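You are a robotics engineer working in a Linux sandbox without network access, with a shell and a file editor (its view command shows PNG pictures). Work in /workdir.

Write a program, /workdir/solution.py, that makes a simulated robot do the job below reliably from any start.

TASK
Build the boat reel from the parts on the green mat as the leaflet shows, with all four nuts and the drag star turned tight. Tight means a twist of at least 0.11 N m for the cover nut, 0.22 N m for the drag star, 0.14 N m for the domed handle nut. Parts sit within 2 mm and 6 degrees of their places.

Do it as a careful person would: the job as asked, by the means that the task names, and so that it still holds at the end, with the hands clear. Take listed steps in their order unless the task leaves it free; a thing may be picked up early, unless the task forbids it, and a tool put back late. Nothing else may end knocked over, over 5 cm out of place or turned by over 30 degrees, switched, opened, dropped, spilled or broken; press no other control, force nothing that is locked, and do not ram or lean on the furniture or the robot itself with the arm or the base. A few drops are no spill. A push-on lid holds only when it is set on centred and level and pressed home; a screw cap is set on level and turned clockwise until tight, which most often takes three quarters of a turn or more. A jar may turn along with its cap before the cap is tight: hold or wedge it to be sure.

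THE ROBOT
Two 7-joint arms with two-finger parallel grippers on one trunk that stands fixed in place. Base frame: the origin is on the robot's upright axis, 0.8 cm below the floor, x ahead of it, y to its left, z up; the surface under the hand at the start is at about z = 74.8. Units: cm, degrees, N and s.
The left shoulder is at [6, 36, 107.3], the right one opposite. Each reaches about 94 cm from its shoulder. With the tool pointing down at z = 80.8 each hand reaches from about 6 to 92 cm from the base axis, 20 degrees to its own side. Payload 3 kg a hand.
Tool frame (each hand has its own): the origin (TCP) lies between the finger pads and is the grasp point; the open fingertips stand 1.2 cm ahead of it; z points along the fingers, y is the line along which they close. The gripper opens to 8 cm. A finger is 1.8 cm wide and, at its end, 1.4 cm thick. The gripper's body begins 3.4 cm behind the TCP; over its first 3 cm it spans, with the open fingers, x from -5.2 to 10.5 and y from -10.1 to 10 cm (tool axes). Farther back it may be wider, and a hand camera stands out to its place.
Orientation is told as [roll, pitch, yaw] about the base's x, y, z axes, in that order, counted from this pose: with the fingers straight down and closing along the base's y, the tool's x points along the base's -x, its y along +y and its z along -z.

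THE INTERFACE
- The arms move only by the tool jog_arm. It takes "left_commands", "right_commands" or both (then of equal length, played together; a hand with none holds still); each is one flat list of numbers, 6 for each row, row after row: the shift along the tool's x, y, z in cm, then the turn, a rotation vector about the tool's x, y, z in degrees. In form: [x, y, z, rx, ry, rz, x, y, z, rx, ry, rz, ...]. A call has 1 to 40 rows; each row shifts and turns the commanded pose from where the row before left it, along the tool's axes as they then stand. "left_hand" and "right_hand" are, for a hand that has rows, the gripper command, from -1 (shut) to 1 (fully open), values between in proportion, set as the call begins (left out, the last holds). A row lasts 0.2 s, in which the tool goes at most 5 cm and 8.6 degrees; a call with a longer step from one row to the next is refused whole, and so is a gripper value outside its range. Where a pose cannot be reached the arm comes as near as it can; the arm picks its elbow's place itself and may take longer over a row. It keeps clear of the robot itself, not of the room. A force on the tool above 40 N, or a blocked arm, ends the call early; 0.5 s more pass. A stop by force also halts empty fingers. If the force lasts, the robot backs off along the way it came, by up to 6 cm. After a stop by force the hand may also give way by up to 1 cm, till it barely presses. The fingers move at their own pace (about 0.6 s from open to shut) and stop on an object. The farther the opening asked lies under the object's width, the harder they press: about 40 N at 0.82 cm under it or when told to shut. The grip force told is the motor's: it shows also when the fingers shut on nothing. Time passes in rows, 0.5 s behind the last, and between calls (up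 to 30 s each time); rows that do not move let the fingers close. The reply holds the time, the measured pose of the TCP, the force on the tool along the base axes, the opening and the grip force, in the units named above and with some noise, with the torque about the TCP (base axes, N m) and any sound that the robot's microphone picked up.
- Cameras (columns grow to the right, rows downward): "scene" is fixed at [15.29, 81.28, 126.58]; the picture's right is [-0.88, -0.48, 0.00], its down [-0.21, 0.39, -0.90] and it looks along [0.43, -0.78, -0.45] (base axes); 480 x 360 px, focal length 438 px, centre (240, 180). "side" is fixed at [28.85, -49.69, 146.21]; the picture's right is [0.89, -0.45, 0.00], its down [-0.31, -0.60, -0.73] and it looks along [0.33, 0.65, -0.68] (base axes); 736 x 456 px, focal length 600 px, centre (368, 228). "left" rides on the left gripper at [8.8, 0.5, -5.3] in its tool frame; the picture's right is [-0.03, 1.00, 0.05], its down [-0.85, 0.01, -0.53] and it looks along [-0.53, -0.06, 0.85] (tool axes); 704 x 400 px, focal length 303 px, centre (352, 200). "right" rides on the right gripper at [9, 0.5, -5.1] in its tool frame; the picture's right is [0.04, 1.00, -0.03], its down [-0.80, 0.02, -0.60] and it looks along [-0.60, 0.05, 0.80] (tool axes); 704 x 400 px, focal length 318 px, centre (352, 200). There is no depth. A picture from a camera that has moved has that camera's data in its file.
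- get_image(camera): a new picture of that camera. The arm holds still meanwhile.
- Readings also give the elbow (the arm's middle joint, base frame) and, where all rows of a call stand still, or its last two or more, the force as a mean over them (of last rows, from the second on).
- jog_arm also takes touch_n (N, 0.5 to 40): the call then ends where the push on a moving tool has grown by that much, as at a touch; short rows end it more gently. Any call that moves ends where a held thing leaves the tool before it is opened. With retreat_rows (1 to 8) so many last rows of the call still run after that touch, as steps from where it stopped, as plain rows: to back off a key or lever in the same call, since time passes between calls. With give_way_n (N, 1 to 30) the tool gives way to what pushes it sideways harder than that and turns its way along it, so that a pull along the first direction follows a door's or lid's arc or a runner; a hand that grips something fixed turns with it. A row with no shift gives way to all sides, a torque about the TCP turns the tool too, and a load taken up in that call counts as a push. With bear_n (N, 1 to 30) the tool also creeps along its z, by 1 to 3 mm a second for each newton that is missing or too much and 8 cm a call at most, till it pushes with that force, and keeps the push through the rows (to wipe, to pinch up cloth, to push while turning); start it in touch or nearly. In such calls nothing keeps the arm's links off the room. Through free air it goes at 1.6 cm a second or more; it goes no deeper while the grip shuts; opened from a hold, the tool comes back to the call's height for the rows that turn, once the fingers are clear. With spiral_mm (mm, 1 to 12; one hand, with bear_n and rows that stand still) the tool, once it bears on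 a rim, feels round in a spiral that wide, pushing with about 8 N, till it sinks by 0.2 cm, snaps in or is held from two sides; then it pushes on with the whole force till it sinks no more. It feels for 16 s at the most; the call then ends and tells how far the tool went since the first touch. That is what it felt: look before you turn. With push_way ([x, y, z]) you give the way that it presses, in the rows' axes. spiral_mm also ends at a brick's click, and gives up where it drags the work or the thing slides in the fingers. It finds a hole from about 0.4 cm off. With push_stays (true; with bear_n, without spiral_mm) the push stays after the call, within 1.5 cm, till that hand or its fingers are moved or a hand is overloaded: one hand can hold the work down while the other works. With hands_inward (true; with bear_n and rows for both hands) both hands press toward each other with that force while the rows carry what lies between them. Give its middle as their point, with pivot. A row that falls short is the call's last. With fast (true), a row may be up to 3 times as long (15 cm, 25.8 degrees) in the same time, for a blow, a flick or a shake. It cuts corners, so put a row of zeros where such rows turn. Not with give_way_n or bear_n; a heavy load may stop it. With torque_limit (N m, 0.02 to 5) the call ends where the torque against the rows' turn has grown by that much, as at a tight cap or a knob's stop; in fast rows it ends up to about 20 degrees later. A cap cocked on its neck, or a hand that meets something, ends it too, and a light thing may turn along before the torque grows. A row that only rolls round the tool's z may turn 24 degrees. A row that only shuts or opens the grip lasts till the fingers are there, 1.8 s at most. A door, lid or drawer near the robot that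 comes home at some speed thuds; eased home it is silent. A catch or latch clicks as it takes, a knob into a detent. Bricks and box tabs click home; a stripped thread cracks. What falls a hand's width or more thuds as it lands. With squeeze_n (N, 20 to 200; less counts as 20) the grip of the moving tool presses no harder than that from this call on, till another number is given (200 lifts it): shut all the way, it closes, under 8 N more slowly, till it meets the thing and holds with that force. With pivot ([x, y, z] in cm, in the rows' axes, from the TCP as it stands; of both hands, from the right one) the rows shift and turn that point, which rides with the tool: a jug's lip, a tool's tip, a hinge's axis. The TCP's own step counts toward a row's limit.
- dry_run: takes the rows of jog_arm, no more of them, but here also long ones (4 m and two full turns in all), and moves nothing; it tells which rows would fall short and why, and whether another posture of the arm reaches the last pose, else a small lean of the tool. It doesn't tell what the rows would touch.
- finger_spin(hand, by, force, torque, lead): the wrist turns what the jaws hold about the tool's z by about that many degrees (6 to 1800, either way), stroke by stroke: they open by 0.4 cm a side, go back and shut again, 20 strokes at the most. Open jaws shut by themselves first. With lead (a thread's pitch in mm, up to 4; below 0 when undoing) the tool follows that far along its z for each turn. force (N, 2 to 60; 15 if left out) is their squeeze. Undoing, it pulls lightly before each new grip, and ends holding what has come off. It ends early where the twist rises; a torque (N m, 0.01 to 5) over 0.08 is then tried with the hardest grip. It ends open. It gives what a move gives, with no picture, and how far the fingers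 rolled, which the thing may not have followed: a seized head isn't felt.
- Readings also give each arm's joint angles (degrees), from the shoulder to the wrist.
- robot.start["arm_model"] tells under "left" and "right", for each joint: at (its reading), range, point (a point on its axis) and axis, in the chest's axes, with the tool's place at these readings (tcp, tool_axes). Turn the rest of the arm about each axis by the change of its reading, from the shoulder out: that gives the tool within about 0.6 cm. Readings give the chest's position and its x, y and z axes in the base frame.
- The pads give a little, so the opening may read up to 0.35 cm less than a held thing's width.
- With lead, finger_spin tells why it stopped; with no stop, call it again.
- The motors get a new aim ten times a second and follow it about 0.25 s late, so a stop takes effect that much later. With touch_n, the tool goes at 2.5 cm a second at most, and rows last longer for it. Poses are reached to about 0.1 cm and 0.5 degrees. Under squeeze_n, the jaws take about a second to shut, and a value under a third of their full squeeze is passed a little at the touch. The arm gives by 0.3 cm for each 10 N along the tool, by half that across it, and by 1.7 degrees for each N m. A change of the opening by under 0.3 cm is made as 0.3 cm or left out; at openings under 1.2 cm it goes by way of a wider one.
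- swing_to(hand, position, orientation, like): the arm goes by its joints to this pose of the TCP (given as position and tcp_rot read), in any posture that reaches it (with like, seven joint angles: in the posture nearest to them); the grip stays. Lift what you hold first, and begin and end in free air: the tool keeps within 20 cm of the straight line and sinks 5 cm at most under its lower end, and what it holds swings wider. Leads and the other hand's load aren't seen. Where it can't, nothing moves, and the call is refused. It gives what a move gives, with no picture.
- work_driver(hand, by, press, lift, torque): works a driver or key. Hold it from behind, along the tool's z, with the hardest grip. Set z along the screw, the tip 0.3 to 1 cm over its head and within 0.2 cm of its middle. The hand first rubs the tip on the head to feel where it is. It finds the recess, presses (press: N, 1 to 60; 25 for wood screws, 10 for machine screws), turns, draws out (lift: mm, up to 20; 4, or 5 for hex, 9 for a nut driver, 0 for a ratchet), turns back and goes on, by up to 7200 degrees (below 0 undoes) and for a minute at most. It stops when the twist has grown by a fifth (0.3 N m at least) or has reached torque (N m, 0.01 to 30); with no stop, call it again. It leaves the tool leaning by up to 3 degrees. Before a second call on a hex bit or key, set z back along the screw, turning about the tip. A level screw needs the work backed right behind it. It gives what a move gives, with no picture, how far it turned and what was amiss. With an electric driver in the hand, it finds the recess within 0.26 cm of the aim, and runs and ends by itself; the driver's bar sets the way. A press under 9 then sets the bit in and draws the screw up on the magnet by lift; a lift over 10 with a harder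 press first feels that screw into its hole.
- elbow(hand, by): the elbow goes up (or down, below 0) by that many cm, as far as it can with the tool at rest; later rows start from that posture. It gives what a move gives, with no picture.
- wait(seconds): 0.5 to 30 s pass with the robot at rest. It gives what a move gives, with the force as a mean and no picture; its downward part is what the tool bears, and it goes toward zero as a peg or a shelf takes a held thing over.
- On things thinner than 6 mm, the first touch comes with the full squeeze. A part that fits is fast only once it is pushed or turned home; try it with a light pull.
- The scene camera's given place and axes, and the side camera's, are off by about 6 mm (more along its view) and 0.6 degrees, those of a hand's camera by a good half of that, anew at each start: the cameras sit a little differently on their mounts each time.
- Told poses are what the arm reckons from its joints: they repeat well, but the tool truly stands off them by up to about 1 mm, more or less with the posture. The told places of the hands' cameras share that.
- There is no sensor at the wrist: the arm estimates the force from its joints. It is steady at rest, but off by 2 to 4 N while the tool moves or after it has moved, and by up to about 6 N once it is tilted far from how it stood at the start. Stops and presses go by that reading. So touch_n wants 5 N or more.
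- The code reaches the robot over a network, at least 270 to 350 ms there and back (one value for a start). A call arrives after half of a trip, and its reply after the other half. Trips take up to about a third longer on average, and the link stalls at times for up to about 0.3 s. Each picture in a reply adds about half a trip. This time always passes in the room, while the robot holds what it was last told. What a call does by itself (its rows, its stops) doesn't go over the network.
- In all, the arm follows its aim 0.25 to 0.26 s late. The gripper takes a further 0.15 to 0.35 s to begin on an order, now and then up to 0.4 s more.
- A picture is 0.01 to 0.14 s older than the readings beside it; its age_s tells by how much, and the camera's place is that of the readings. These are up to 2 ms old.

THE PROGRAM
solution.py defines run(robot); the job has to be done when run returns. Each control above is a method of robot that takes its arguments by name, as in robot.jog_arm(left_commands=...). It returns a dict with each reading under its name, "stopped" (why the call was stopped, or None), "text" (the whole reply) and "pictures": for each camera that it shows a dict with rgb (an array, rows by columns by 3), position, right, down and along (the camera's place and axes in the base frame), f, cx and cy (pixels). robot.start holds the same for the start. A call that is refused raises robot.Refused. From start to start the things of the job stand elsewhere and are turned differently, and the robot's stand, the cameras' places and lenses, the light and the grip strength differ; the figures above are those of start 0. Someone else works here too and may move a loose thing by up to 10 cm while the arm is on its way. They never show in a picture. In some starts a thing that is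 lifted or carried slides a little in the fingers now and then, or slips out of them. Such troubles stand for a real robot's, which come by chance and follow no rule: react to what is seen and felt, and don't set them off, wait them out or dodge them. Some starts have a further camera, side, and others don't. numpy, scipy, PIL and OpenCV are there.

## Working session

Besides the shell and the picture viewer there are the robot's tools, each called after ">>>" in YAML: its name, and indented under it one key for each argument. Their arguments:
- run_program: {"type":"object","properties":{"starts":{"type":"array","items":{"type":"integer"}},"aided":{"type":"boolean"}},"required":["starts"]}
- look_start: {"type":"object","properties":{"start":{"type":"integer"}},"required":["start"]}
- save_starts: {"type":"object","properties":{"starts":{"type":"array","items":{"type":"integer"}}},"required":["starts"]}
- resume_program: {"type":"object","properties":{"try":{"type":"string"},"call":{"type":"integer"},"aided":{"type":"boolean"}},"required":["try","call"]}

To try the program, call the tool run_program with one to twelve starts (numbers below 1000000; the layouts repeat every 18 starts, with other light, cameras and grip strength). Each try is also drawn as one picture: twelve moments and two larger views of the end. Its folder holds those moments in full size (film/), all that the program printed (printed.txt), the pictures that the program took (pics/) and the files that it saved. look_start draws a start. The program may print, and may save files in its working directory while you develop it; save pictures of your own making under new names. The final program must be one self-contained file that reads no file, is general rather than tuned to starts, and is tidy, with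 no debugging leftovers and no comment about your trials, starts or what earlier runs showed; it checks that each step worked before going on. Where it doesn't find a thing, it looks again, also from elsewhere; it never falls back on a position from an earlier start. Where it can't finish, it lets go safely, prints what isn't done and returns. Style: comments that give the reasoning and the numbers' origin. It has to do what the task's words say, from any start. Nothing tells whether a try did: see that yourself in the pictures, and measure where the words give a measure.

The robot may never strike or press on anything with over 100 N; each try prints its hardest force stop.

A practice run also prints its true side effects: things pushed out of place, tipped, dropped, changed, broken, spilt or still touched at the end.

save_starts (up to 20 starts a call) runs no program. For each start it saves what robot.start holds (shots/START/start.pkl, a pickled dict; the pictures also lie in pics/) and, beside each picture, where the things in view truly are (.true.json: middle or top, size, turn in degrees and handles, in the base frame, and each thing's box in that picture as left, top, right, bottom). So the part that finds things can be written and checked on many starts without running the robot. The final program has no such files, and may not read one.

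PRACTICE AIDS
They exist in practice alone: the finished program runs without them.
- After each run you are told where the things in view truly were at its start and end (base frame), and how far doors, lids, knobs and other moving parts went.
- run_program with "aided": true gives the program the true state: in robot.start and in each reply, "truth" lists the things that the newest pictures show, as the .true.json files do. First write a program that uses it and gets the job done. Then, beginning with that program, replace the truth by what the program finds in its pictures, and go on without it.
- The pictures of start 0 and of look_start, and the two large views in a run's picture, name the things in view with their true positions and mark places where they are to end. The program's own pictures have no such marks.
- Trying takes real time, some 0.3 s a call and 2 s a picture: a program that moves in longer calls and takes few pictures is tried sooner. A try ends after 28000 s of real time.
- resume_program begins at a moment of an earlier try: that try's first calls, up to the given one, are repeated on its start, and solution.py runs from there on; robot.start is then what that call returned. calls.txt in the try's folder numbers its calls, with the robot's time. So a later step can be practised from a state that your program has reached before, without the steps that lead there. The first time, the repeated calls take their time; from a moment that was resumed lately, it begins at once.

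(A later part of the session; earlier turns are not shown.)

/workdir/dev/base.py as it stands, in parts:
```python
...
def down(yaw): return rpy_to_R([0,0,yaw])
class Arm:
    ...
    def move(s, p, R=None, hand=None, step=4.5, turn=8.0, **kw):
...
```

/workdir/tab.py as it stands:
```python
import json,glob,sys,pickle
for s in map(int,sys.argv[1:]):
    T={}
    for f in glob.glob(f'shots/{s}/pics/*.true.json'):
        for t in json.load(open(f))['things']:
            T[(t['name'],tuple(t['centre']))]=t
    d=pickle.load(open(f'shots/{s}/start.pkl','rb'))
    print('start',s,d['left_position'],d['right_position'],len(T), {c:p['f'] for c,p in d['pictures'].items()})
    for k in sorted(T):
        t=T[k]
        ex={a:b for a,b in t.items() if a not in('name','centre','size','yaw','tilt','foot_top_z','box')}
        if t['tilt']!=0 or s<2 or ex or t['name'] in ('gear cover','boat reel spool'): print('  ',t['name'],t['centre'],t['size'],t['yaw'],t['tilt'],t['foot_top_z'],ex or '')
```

View /workdir/v/a.png

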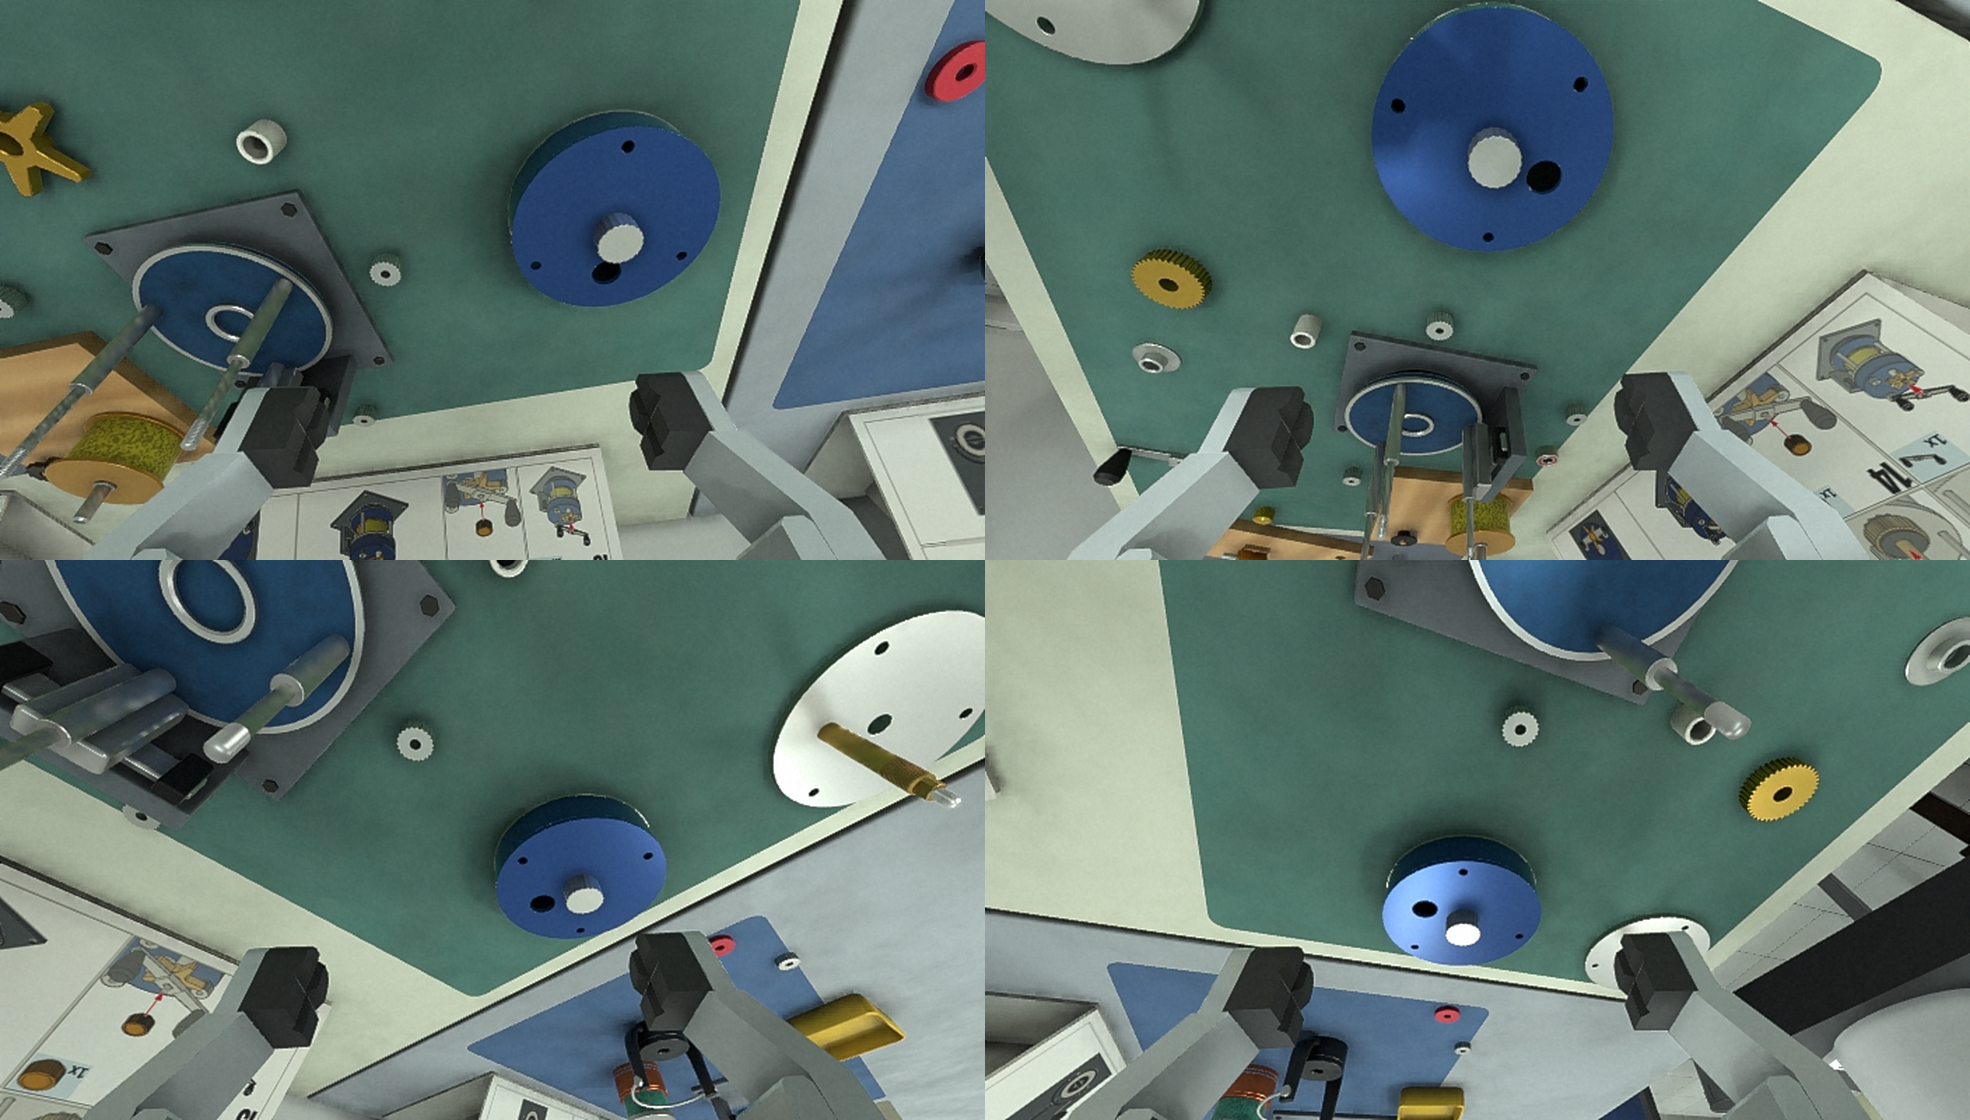

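View /workdir/runs/002_start4/film.png

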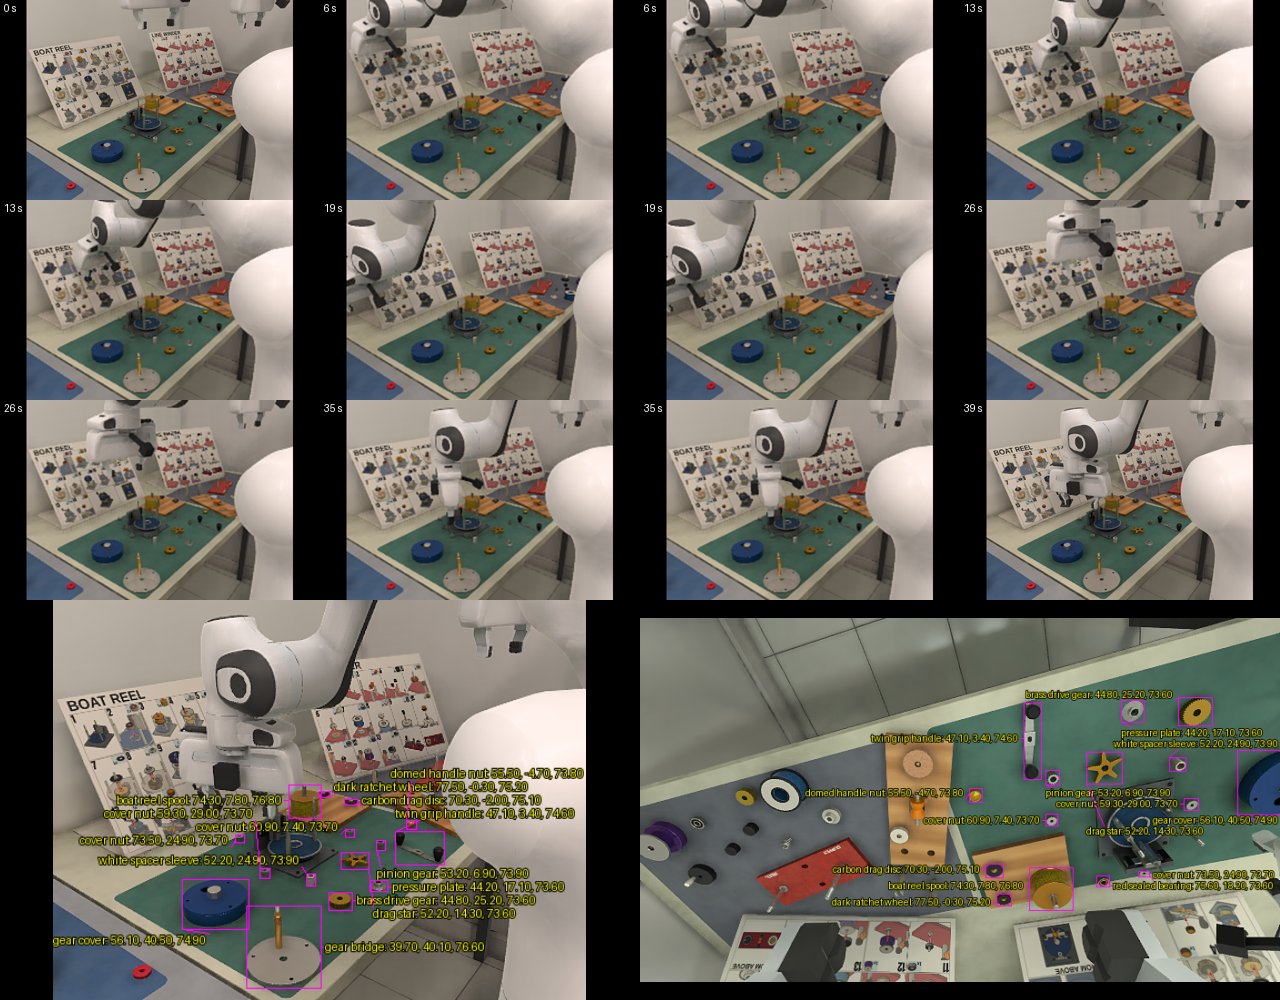

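View /workdir/v/m_side1.png

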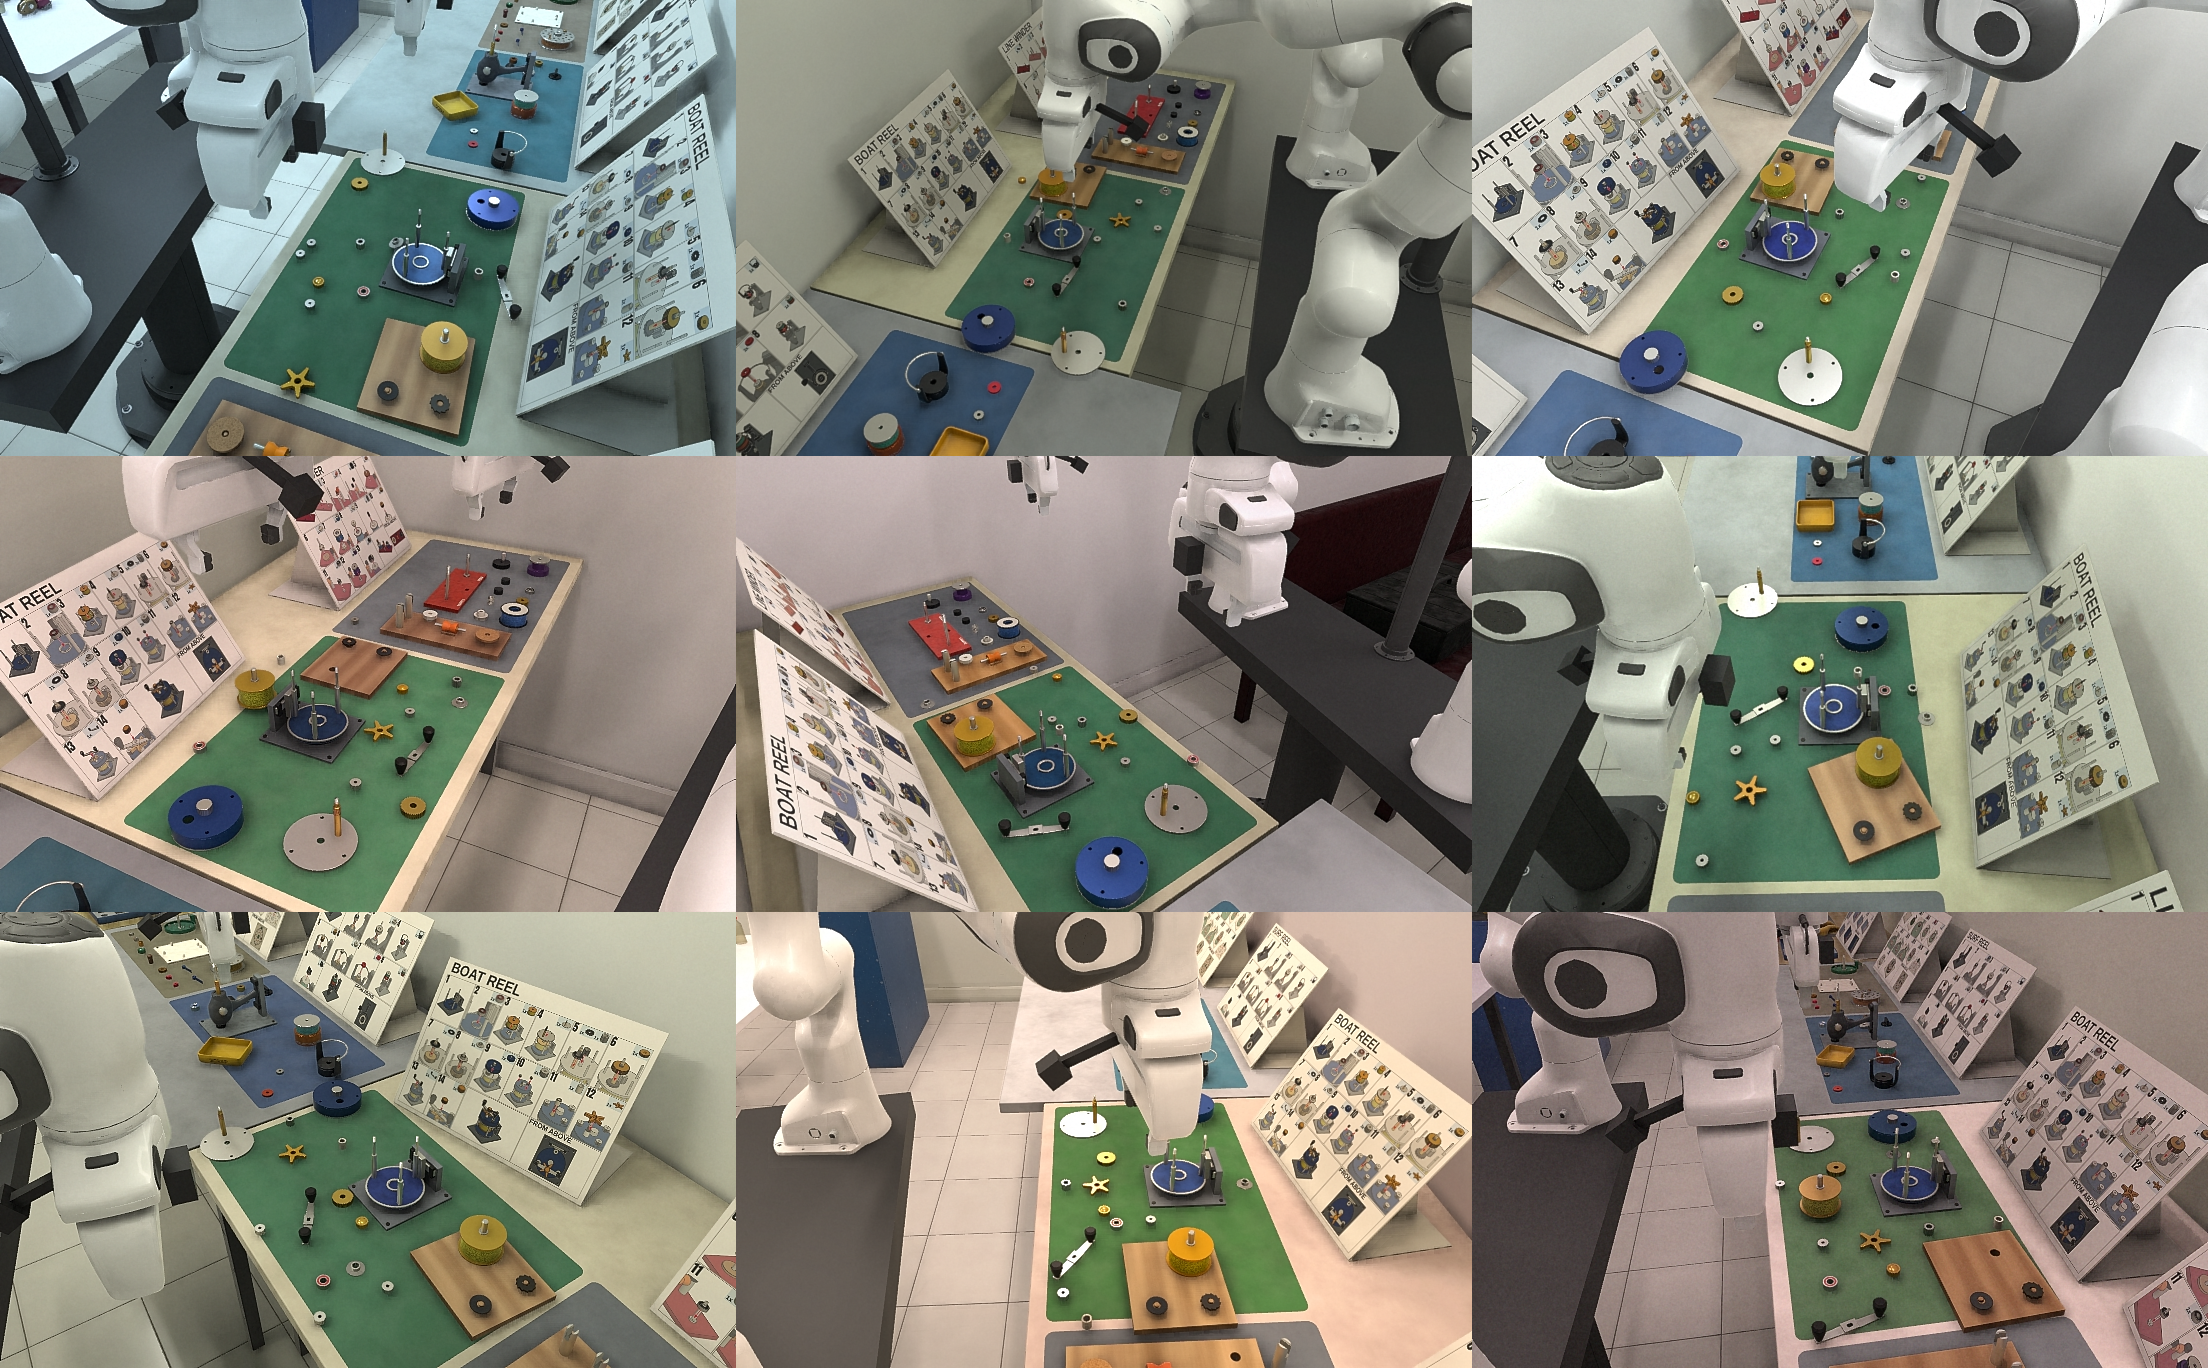

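>>> save_starts:
  starts: [18,19,20,21,22,23,24,25,26,27,28,29,30,31,32,33,34,35,36,500006]

```text
shots/18: start.pkl, pics/000_scene.true.json, pics/000_right.true.json, pics/000_left.true.json, pics/000_side.true.json
shots/19: start.pkl, pics/000_scene.true.json, pics/000_right.true.json, pics/000_left.true.json, pics/000_side.true.json
shots/20: start.pkl, pics/000_scene.true.json, pics/000_right.true.json, pics/000_left.true.json, pics/000_side.true.json
shots/21: start.pkl, pics/000_scene.true.json, pics/000_right.true.json, pics/000_left.true.json, pics/000_side.true.json
shots/22: start.pkl, pics/000_scene.true.json, pics/000_right.true.json, pics/000_left.true.json, pics/000_side.true.json
shots/23: start.pkl, pics/000_scene.true.json, pics/000_right.true.json, pics/000_left.true.json, pics/000_side.true.json
shots/24: start.pkl, pics/000_scene.true.json, pics/000_right.true.json, pics/000_left.true.json, pics/000_side.true.json
shots/25: start.pkl, pics/000_scene.true.json, pics/000_right.true.json, pics/000_left.true.json, pics/000_side.true.json
shots/26: start.pkl, pics/000_scene.true.json, pics/000_right.true.json, pics/000_left.true.json, pics/000_side.true.json
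shots/27: start.pkl, pics/000_scene.true.json, pics/000_right.true.json, pics/000_left.true.json, pics/000_side.true.json
shots/28: start.pkl, pics/000_scene.true.json, pics/000_right.true.json, pics/000_left.true.json, pics/000_side.true.json
shots/29: start.pkl, pics/000_scene.true.json, pics/000_right.true.json, pics/000_left.true.json, pics/000_side.true.json
shots/30: start.pkl, pics/000_scene.true.json, pics/000_right.true.json, pics/000_left.true.json, pics/000_side.true.json
shots/31: start.pkl, pics/000_scene.true.json, pics/000_right.true.json, pics/000_left.true.json, pics/000_side.true.json
shots/32: start.pkl, pics/000_scene.true.json, pics/000_right.true.json, pics/000_left.true.json, pics/000_side.true.json
shots/33: start.pkl, pics/000_scene.true.json, pics/000_right.true.json, pics/000_left.true.json, pics/000_side.true.json
shots/34: start.pkl, pics/000_scene.true.json, pics/000_right.true.json, pics/000_left.true.json, pics/000_side.true.json
shots/35: start.pkl, pics/000_scene.true.json, pics/000_right.true.json, pics/000_left.true.json, pics/000_side.true.json
shots/36: start.pkl, pics/000_scene.true.json, pics/000_right.true.json, pics/000_left.true.json, pics/000_side.true.json
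shots/500006: start.pkl, pics/000_scene.true.json, pics/000_right.true.json, pics/000_left.true.json, pics/000_side.true.json
```

```bash
cd /workdir && cat > dev/tr.py <<'E'
import json,glob,sys,pickle,numpy as np
def truth(s):
    T={}
    for f in glob.glob(f'/workdir/shots/{s}/pics/*.true.json'):
        for t in json.load(open(f))['things']:
            T[(t['name'],tuple(t['centre']))]=t
    return [T[k] for k in sorted(T)]
def start(s): return pickle.load(open(f'/workdir/shots/{s}/start.pkl','rb'))
E
rm tab.py; cd dev; python3 - <<'E'
from tr import *
for s in list(range(37))+[500006]:
    T=truth(s); d=start(s)
    br=[t for t in T if t['name']=='gear bridge'][0]; z=br['foot_top_z'][0]
    print(s,len(T),list(d['pictures']),br['centre'],br['size'][0],[(t['name'],t['tilt'],round(t['foot_top_z'][0]-z,1)) for t in T if (t['tilt'] or t['foot_top_z'][0]>z+.25) and t['name'] not in('carbon drag disc','dark ratchet wheel')], [round(t['foot_top_z'][0]-z,1) for t in T if t['name'] in('carbon drag disc','dark ratchet wheel','boat reel spool')])
E
```

```text
0 16 ['scene', 'right', 'left', 'side'] [41.8, 32.4, 78.5] 10.2 [] [0.0, 2.0, 2.0]
1 16 ['scene', 'right', 'left', 'side'] [50.1, 27.3, 78.4] 9.8 [] [0.2, 1.9, 1.9]
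2 16 ['scene', 'right', 'left', 'side'] [42.8, 28.5, 77.3] 10.1 [('pressure plate', 0, 1.0)] [0.2, 2.0, 2.0]
3 16 ['scene', 'right', 'left', 'side'] [46.4, 19.9, 76.7] 10.0 [] [0.0, 1.9, 1.9]
4 16 ['scene', 'right', 'left', 'side'] [39.7, 40.1, 76.6] 9.7 [] [0.2, 1.9, 1.9]
5 16 ['scene', 'right', 'left', 'side'] [37.1, 31.5, 78.4] 9.8 [] [0.2, 1.9, 1.9]
6 16 ['scene', 'right', 'left', 'side'] [60.9, 11.8, 78.0] 10.0 [('pressure plate', 39, -0.4)] [0.2, 1.9, 1.9]
7 16 ['scene', 'right', 'left', 'side'] [50.9, 24.0, 76.7] 9.9 [] [0.1, 1.9, 1.9]
8 16 ['scene', 'right', 'left', 'side'] [55.4, 33.9, 77.1] 10.1 [] [0.2, 2.0, 2.0]
9 16 ['scene', 'right', 'left', 'side'] [50.0, 17.7, 76.6] 9.6 [('pressure plate', 22, -0.2)] [0.2, 1.9, 1.9]
10 16 ['scene', 'right', 'left', 'side'] [47.5, 37.3, 76.9] 10.1 [] [0.2, 2.0, 2.0]
11 16 ['scene', 'right', 'left', 'side'] [46.6, 42.8, 78.1] 9.6 [] [0.2, 1.8, 1.8]
12 16 ['scene', 'right', 'left', 'side'] [49.8, 31.8, 77.4] 9.6 [] [0.0, 1.9, 1.9]
13 16 ['scene', 'right', 'left', 'side'] [56.7, 26.4, 78.6] 10.1 [] [0.2, 1.9, 1.9]
14 16 ['scene', 'right', 'left', 'side'] [39.9, 31.7, 78.1] 9.9 [] [0.2, 2.0, 2.0]
15 16 ['scene', 'right', 'left', 'side'] [53.2, 20.3, 78.2] 9.7 [] [0.2, 1.9, 1.9]
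16 16 ['scene', 'right', 'left', 'side'] [52.5, 25.8, 78.3] 9.7 [] [0.2, 1.9, 1.9]
17 16 ['scene', 'right', 'left', 'side'] [52.3, 18.2, 77.1] 9.9 [] [0.0, 2.0, 2.0]
18 16 ['scene', 'right', 'left', 'side'] [41.9, 32.4, 78.5] 10.2 [] [0.0, 2.0, 2.0]
19 16 ['scene', 'right', 'left', 'side'] [50.1, 27.3, 78.4] 9.8 [] [0.2, 1.9, 1.9]
20 16 ['scene', 'right', 'left', 'side'] [42.8, 28.5, 77.3] 10.1 [('pressure plate', 0, 1.0)] [0.2, 2.0, 2.0]
21 16 ['scene', 'right', 'left', 'side'] [46.4, 19.9, 76.7] 10.0 [] [0.0, 1.9, 1.9]
22 16 ['scene', 'right', 'left', 'side'] [39.7, 40.1, 76.6] 9.7 [] [0.2, 1.9, 1.9]
23 16 ['scene', 'right', 'left', 'side'] [37.1, 31.5, 78.4] 9.8 [] [0.2, 1.9, 1.9]
24 16 ['scene', 'right', 'left', 'side'] [60.9, 11.8, 78.0] 10.0 [('pressure plate', 39, -0.4)] [0.2, 1.9, 1.9]
25 16 ['scene', 'right', 'left', 'side'] [50.9, 24.0, 76.7] 9.9 [] [0.1, 1.9, 1.9]
26 16 ['scene', 'right', 'left', 'side'] [55.4, 33.9, 77.1] 10.1 [] [0.2, 2.0, 2.0]
27 16 ['scene', 'right', 'left', 'side'] [50.0, 17.7, 76.6] 9.6 [('pressure plate', 22, -0.2)] [0.2, 1.9, 1.9]
28 16 ['scene', 'right', 'left', 'side'] [47.5, 37.3, 76.9] 10.1 [] [0.2, 2.0, 2.0]
29 16 ['scene', 'right', 'left', 'side'] [46.6, 42.8, 78.1] 9.6 [] [0.2, 1.8, 1.8]
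30 16 ['scene', 'right', 'left', 'side'] [49.8, 31.8, 77.4] 9.6 [] [0.0, 1.9, 1.9]
31 16 ['scene', 'right', 'left', 'side'] [56.7, 26.4, 78.6] 10.1 [] [0.2, 1.9, 1.9]
32 16 ['scene', 'right', 'left', 'side'] [39.9, 31.7, 78.1] 9.9 [] [0.2, 2.0, 2.0]
33 16 ['scene', 'right', 'left', 'side'] [53.2, 20.3, 78.2] 9.7 [] [0.2, 1.9, 1.9]
34 16 ['scene', 'right', 'left', 'side'] [52.5, 25.8, 78.3] 9.7 [] [0.2, 1.9, 1.9]
35 16 ['scene', 'right', 'left', 'side'] [52.3, 18.2, 77.1] 9.9 [] [0.0, 2.0, 2.0]
36 16 ['scene', 'right', 'left', 'side'] [41.9, 32.4, 78.5] 10.2 [] [0.0, 2.0, 2.0]
500006 16 ['scene', 'right', 'left', 'side'] [42.8, 28.5, 77.3] 10.1 [('pressure plate', 0, 1.0)] [0.2, 2.0, 2.0]
```

```bash
cd /workdir && cat > dev/e2.py <<'E'
import pickle
def run(robot):
    L = Arm(robot,'left'); Rr=Arm(robot,'right')
    log=[]
    def mount(A):
        pic = robot.start['pictures'][A.name]
        A.cam = A.R.T @ (pic['position']-A.p); A.CR = A.R.T @ np.array([pic['right'],pic['down'],pic['along']]).T
    mount(L); mount(Rr)
    def snap(A,tag):
        t=time.time()
        p=A.snap()['pictures'][A.name]; p=dict(p); p.update(tag=tag,arm=A.name,p=A.p,R=A.R,q=A.q,w=A.w); log.append(p)
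        print(len(log)-1,tag,np.round(A.p-A.cp,2),np.round(Rot.from_matrix(A.R@A.cR.T).as_rotvec(degrees=True),2),A.F,round(time.time()-t,2))
    def look(A,P,d,yaw,tilt,tag):
        R=down(yaw)@Rot.from_euler('y',tilt,degrees=True).as_matrix(); al=R@A.CR[:,2]
        r=A.move(np.array(P)-al*d-R@A.cam,R); snap(A,tag)
    for yaw,tilt,d in ((0,30,30),(0,0,24),(-45,0,24),(-90,0,24),(-135,0,24),(-180,0,24),(-90,25,22),(0,25,22),(50,0,24),(100,0,24),(60,-20,26),(0,-25,26),(-60,-25,26)):
        look(L,[61.4,21.8,79],d,yaw,tilt,'frame')
    L.move([50,30,95],down(0))
    for yaw,tilt,d in ((0,0,17),(60,0,17),(0,25,17),(-70,-15,18)):
        look(L,[56.1,40.5,75],d,yaw,tilt,'cover')
    L.move([50,35,92],down(-90))
    for yaw,tilt,d in ((-90,0,18),(-160,0,18),(-90,25,17),(-20,-20,18),(60,-20,18)):
        look(L,[39.7,40.1,78],d,yaw,tilt,'bridge')
    L.move([45,25,90],down(0))
    for P in ([48,25,74],[48,16,74],[50,4,74],[55,-3,74]):
        for yaw,tilt,d in ((0,20,14),(0,-15,15)):
            look(L,P,d,yaw,tilt,'parts')
    L.move([48,5,92],down(0))
    L.move([48,20,105],down(0))
    Rr.move([60,-10,95],down(0))
    for P,yaw,tilt,d in (([73,0,75],0,-15,16),([73,0,75],50,-10,16),([74,4,77],20,10,18),([74,8,77],20,-25,20)):
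        look(Rr,P,d,yaw,tilt,'board')
    Rr.move([50,-20,100],down(0))
    L.move([48,10,105],down(90))
    for yaw,tilt,d in ((90,-50,16),):
        look(Rr,[48,10,105],d,yaw,tilt,'fingers')
    for g in (-0.5,-1):
        L.move(L.cp,hand=g); robot.wait(seconds=1); L.move(L.cp); snap(Rr,'fingers'); snap(L,'self')
    L.move(L.cp,down(65),hand=0); snap(Rr,'fingers'); snap(L,'self')
    pickle.dump(log,open('log.pkl','wb'))
E
cat dev/base.py dev/e2.py > solution.py
```

```text
(no output)
```

>>> run_program:
  starts: [4]
  aided: true

```text
start 4: the program ran to its end; ended at 129 s after 91 calls; force stops 2, the hardest at 421 N; side effects: none; picture: runs/004_start4/film.png
truly, at the start (base frame, cm): red sealed bearing middle [75.6, 18.2, 73.6], turned -35.0 degrees; boat reel spool middle [74.3, 7.8, 76.8], turned -77.0 degrees; gear bridge middle [39.7, 40.1, 76.6], turned 67.0 degrees; pinion gear middle [53.2, 6.9, 73.9], turned -139.0 degrees; dark ratchet wheel middle [77.5, -0.3, 75.2], turned -79.0 degrees; brass drive gear middle [44.8, 25.2, 73.6], turned -78.0 degrees; carbon drag disc middle [70.3, -2.0, 75.1], turned 113.0 degrees; pressure plate middle [44.2, 17.1, 73.6], turned -40.0 degrees; gear cover middle [56.1, 40.5, 74.9], turned 93.0 degrees; white spacer sleeve middle [52.2, 24.9, 73.9], turned 104.0 degrees; twin grip handle middle [47.1, 3.4, 74.6], turned 2.0 degrees; cover nut middle [60.9, 7.4, 73.7], turned 147.0 degrees; cover nut middle [73.5, 24.9, 73.7], turned -91.0 degrees; cover nut middle [59.3, 29.0, 73.7], turned -78.0 degrees; drag star middle [52.2, 14.3, 73.6], turned -93.0 degrees; domed handle nut middle [55.5, -4.7, 73.8], turned 80.0 degrees
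truly, at the end (base frame, cm): red sealed bearing middle [75.6, 18.2, 73.6], turned -35.0 degrees; boat reel spool middle [74.3, 7.8, 76.8], turned -77.0 degrees; gear bridge middle [39.7, 40.1, 76.6], turned 67.0 degrees; pinion gear middle [53.2, 6.9, 73.9], turned -139.0 degrees; dark ratchet wheel middle [77.5, -0.3, 75.2], turned -79.0 degrees; brass drive gear middle [44.8, 25.2, 73.6], turned -78.0 degrees; carbon drag disc middle [70.3, -2.0, 75.1], turned 113.0 degrees; pressure plate middle [44.2, 17.1, 73.6], turned -40.0 degrees; gear cover middle [57.6, 42.6, 74.9], turned 78.0 degrees; white spacer sleeve middle [52.2, 24.9, 73.9], turned 104.0 degrees; twin grip handle middle [47.1, 3.4, 74.6], turned 2.0 degrees; cover nut middle [60.9, 7.4, 73.7], turned 147.0 degrees; cover nut middle [73.5, 24.9, 73.7], turned -91.0 degrees; cover nut middle [59.3, 29.0, 73.7], turned -78.0 degrees; drag star middle [52.2, 14.3, 73.6], turned -93.0 degrees; domed handle nut middle [55.5, -4.7, 73.8], turned 80.0 degrees
[-0.1   0.   -0.07] [-0.1 -0.   0.2] [-0.7 -0.9  0. ] 0.63
7 frame [-0.04 -0.06  0.  ] [0.09 0.1  0.36] [-0.7  0.4 -0.2] 0.52
8 frame [-0.   -0.02 -0.04] [-0.09  0.2   0.3 ] [ 1.4 -0.7 -0.3] 0.65
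9 frame [-0.01 -0.09  0.04] [0.06 0.21 0.  ] [-0.1 -1.8 -0.4] 0.6
10 frame [3.21 2.16 0.83] [-9.12  1.72 17.71] [-0.1  0.5 -0.1] 0.7
11 frame [ 0.46 -0.97 -0.22] [-8.99  1.47 17.55] [ 1.5 -2.4 -1.3] 0.55
12 frame [-3.52  0.13 -2.33] [-9.03  1.61 17.41] [ 0.7 -1.6 -0.7] 0.78
13 cover [ 4.25 -3.1  -5.11] [-13.83 -14.55 -14.17] [-1.4 -1.7  5.3] 0.72
14 cover [ 3.09 -2.03 -4.85] [ -6.52 -20.44 -59.  ] [ 3.8 -1.9  8.3] 0.85
15 cover [ 0.67 -3.47 -5.03] [-14.36 -38.21   0.65] [-3.  -1.1  5.8] 0.66
16 cover [0. 0. 0.] [0. 0. 0.] [ 1.3 -3.1  0.1] 0.54
17 bridge [ 0.03 -0.08  0.03] [0.  0.  0.1] [ 0.6 -0.8 -1.2] 0.71
18 bridge [ 0.05 -0.02 -0.04] [ 0.12  0.26 -0.1 ] [-1.3 -0.7 -1.3] 0.54
19 bridge [ 0.03 -0.04  0.03] [ 0.1   0.18 -0.02] [ 0.8 -0.3  0.9] 0.62
20 bridge [ 1.65 -1.07  0.27] [ 13.9    9.51 -23.39] [ 0.4 -0.6 -0.6] 0.64
21 bridge [-1.38  5.2   0.28] [   5.18   18.63 -102.83] [ 0.2 -0.7 -0.7] 0.56
22 parts [0. 0. 0.] [0. 0. 0.] [-0.1 -0.4  1.4] 0.84
23 parts [-0.02  0.04  0.12] [-0.58 -0.2   0.04] [-0.1 -1.9 -0.4] 0.7
24 parts [-4.03  8.15  0.7 ] [ 3.00e-01 -3.19e+01 -2.00e-02] [ 0.6 -2.  -1.2] 0.54
25 parts [-1.62  8.19 -0.73] [ -0.02 -12.8   -0.2 ] [ 0.2 -1.6 -1.3] 0.59
26 parts [-1.67  8.13  0.73] [  0.28 -13.    -0.17] [ 0.4  0.9 -1. ] 0.72
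27 parts [-1.64  8.17 -0.18] [ -0.09 -12.9   -0.04] [ 1.  -2.8 -1.5] 0.64
28 parts [-4.76 10.4   1.37] [-2.00e-02 -2.42e+01 -1.00e-01] [-0.4 -0.3 -0.4] 0.64
29 parts [-4.67 10.43 -0.48] [-1.60e-01 -2.41e+01  1.00e-02] [ 0.9 -3.1 -1.2] 0.6
30 board [ 0.04 -0.    0.01] [-0.19  0.   -0.05] [0.2 0.3 0.4] 0.67
31 board [0.1  0.02 0.04] [-0.08  0.06  0.1 ] [-0.4 -1.2  0.6] 0.75
32 board [-0.66 -1.32 -0.85] [ 2.74 -4.04  7.18] [-1.7 -0.1 -0.6] 0.53
33 board [-0.76 -2.27 -1.33] [ 2.84 -4.12  7.1 ] [ 0.1 -0.2  0.7] 0.63
34 fingers [-1.88 -5.82 -2.94] [ 2.89 -4.22  7.18] [ 1.  -2.4 -1.9] 0.59
35 fingers [-1.88 -5.82 -2.94] [ 2.89 -4.22  7.18] [ 1.  -2.4 -1.9] 0.54
36 self [-11.89   3.63  -9.92] [ -0.12 -24.2   -0.08] [ 0.5 -1.5 -1.4] 0.65
37 fingers [-1.88 -5.82 -2.94] [ 2.89 -4.22  7.18] [ 1.  -2.4 -1.9] 0.58
38 self [-11.89   3.63  -9.91] [ -0.12 -24.2   -0.08] [ 0.4 -1.6 -1.4] 0.64
39 fingers [-1.88 -5.82 -2.94] [ 2.89 -4.22  7.18] [ 1.  -2.4 -1.9] 0.58
40 self [-11.88   3.61  -9.87] [  0.08 -23.97  -0.24] [ 0.1 -1.1 -0.8] 0.66
```

```bash
cd /workdir && ls runs/004_start4; python3 - <<'E'
import pickle,numpy as np
np.set_printoptions(suppress=True,precision=2,linewidth=200)
L=pickle.load(open('runs/004_start4/log.pkl','rb'))
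for i,p in enumerate(L): print(i,p['tag'],p['p'],p['q'])
E
head -8 runs/004_start4/printed.txt
```

```text
calls.txt
film
film.png
log.pkl
pics
printed.txt
solution.py
0 frame [61.88 20.84 99.77] [ 6.6 28.2  7.8 87.8  3.3 93.5 13.6]
1 frame [55.15 21.08 92.55] [  8.7   6.7   8.1 133.9  -1.2  39.5  17.8]
2 frame [56.52 25.68 92.57] [  2.7   7.1   8.8 133.4  -1.5  40.  -32.5]
3 frame [60.68 28.03 92.59] [ -2.6  12.5  11.1 125.9  -3.8  42.1 -79.1]
4 frame [65.28 26.64 92.64] [  -6.7   19.9   16.4  115.4   -8.1   45.8 -120.6]
5 frame [67.64 22.53 92.6 ] [  -9.7   25.7   23.9  108.1  -13.5   48.9 -159.2]
6 frame [60.64 21.24 91.96] [ 15.1  19.6   6.4 115.4 -29.8  58.7 -49.6]
7 frame [61.92 21.08 92.03] [13.1 29.4  0.  97.3  5.7 77.9 11. ]
8 frame [57.93 16.54 92.57] [ 26.   12.6  -5.5 125.6   2.1  42.1  69.4]
9 frame [63.18 15.68 92.65] [ 30.6  20.5 -11.6 113.9   5.6  46.3 115.9]
10 frame [59.16 12.98 91.52] [ 37.1  18.  -11.7 119.7 -10.6  44.1 111.7]
11 frame [48.66 20.06 89.36] [ 33.    2.1 -20.6 153.  -63.5   3.7  94.8]
12 frame [50.61 32.98 87.25] [ -49.3   27.3   34.7  129.  -139.3  -23.5   83. ]
13 cover [58.47 36.87 78.03] [  -4.9   43.3  -11.1  105.9 -128.   -32.9  108.4]
14 cover [58.71 36.58 78.29] [  -2.6   42.6  -13.6  107.6 -123.4  -32.5  119.2]
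15 cover [58.51 36.5  78.14] [  -1.1   42.8  -14.6  107.1 -125.2  -32.6  119. ]
16 cover [56.81 39.13 75.91] [ -74.2   63.9   50.4  122.  -154.7    4.    53.8]
17 bridge [39.18 42.52 86.95] [-121.7   41.4   96.4  161.8  -65.2   46.3  -56.9]
18 bridge [41.91 41.45 86.88] [-111.8   50.6   91.2  156.4  -70.8   55.2 -121.2]
19 bridge [39.2  38.32 86.2 ] [-100.7   31.9   99.3  160.5  -74.    60.2  -29.5]
20 bridge [36.09 40.36 85.8 ] [-148.2   17.7  122.7  173.5  -57.8   15.1  -14. ]
21 bridge [36.1  40.35 85.81] [-148.2   17.7  122.7  173.5  -57.8   15.2  -14. ]
22 parts [40.49 37.02 76.16] [-137.6  -21.   144.3  158.4   -8.3   12.8  -27.7]
23 parts [45.67 24.57 80.31] [-143.9  -15.8  161.9  160.3   -2.    -9.9   21.4]
24 parts [45.95 23.71 80.15] [-148.2  -15.4  162.2  156.9  -23.8   -3.2   39. ]
25 parts [44.07 23.72 79.46] [-122.8  -27.2  147.4  164.7   -1.1  -32.7   31.5]
26 parts [50.31 11.69 80.18] [-129.2  -25.6  159.   130.3   22.4   33.9   11.5]
27 parts [46.05 11.7  80.01] [-108.1  -28.5  152.6  151.7   27.2  -18.1   22.2]
28 parts [52.22  6.96 80.82] [-119.6  -28.4  154.8  129.1   23.5   23.3   16.6]
29 parts [48.02  6.96 79.71] [-95.4 -40.7 146.4 144.7  32.6 -23.9  29.2]
30 board [71.18  0.01 83.48] [ 32.2  46.2  -3.   89.2 -10.3  32.2  38.5]
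31 board [72.37 -0.83 83.64] [ 14.5  49.7  16.2  83.4 -12.5  39.7 -16.9]
32 board [74.42  3.17 86.48] [27.  74.8  9.  27.3 -7.6 83.4  3.8]
33 board [66.97  3.62 85.93] [ 31.6  39.2  -0.1 106.1 -15.7   5.   20. ]
34 fingers [ 46.11  -2.2  107.93] [  37.6  -10.6   -7.5  138.1   68.4   48.6 -116.2]
35 fingers [ 46.11  -2.2  107.93] [  37.6  -10.6   -7.5  138.1   68.4   48.6 -116.2]
36 self [36.11 13.63 95.08] [-23.  -80.   82.4 163.3  83.1  58.6  82.4]
37 fingers [ 46.11  -2.2  107.93] [  37.6  -10.6   -7.5  138.1   68.4   48.6 -116.2]
38 self [36.11 13.63 95.09] [-23.  -80.   82.4 163.3  83.1  58.6  82.4]
39 fingers [ 46.11  -2.2  107.93] [  37.6  -10.6   -7.5  138.1   68.4   48.6 -116.2]
40 self [36.12 13.61 95.13] [-22.9 -78.2  81.9 163.2  81.7  57.2  57.6]
0 frame [-0.02 -0.08 -0.07] [ 0.17  0.1  -0.2 ] [0.1 0.9 0. ] 0.55
1 frame [-0.01 -0.   -0.06] [-0.1  0.2  0.1] [ 0.2 -0.5 -0.8] 0.54
2 frame [ 0.04 -0.03 -0.04] [-0.07  0.35 -0.1 ] [-0.2 -1.3 -0.8] 0.58
3 frame [-0.   -0.01 -0.02] [ 0.2  0.2 -0.1] [ 0.4 -2.3 -0.8] 0.53
4 frame [-0.03 -0.08  0.03] [ 0.28 -0.   -0.1 ] [ 1.3 -1.1  0. ] 0.69
5 frame [-0.    0.01 -0.01] [ 0.   0.  -0.2] [ 0.5 -0.6  0.3] 0.55
6 frame [-0.1   0.   -0.07] [-0.1 -0.   0.2] [-0.7 -0.9  0. ] 0.63
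7 frame [-0.04 -0.06  0.  ] [0.09 0.1  0.36] [-0.7  0.4 -0.2] 0.52
```

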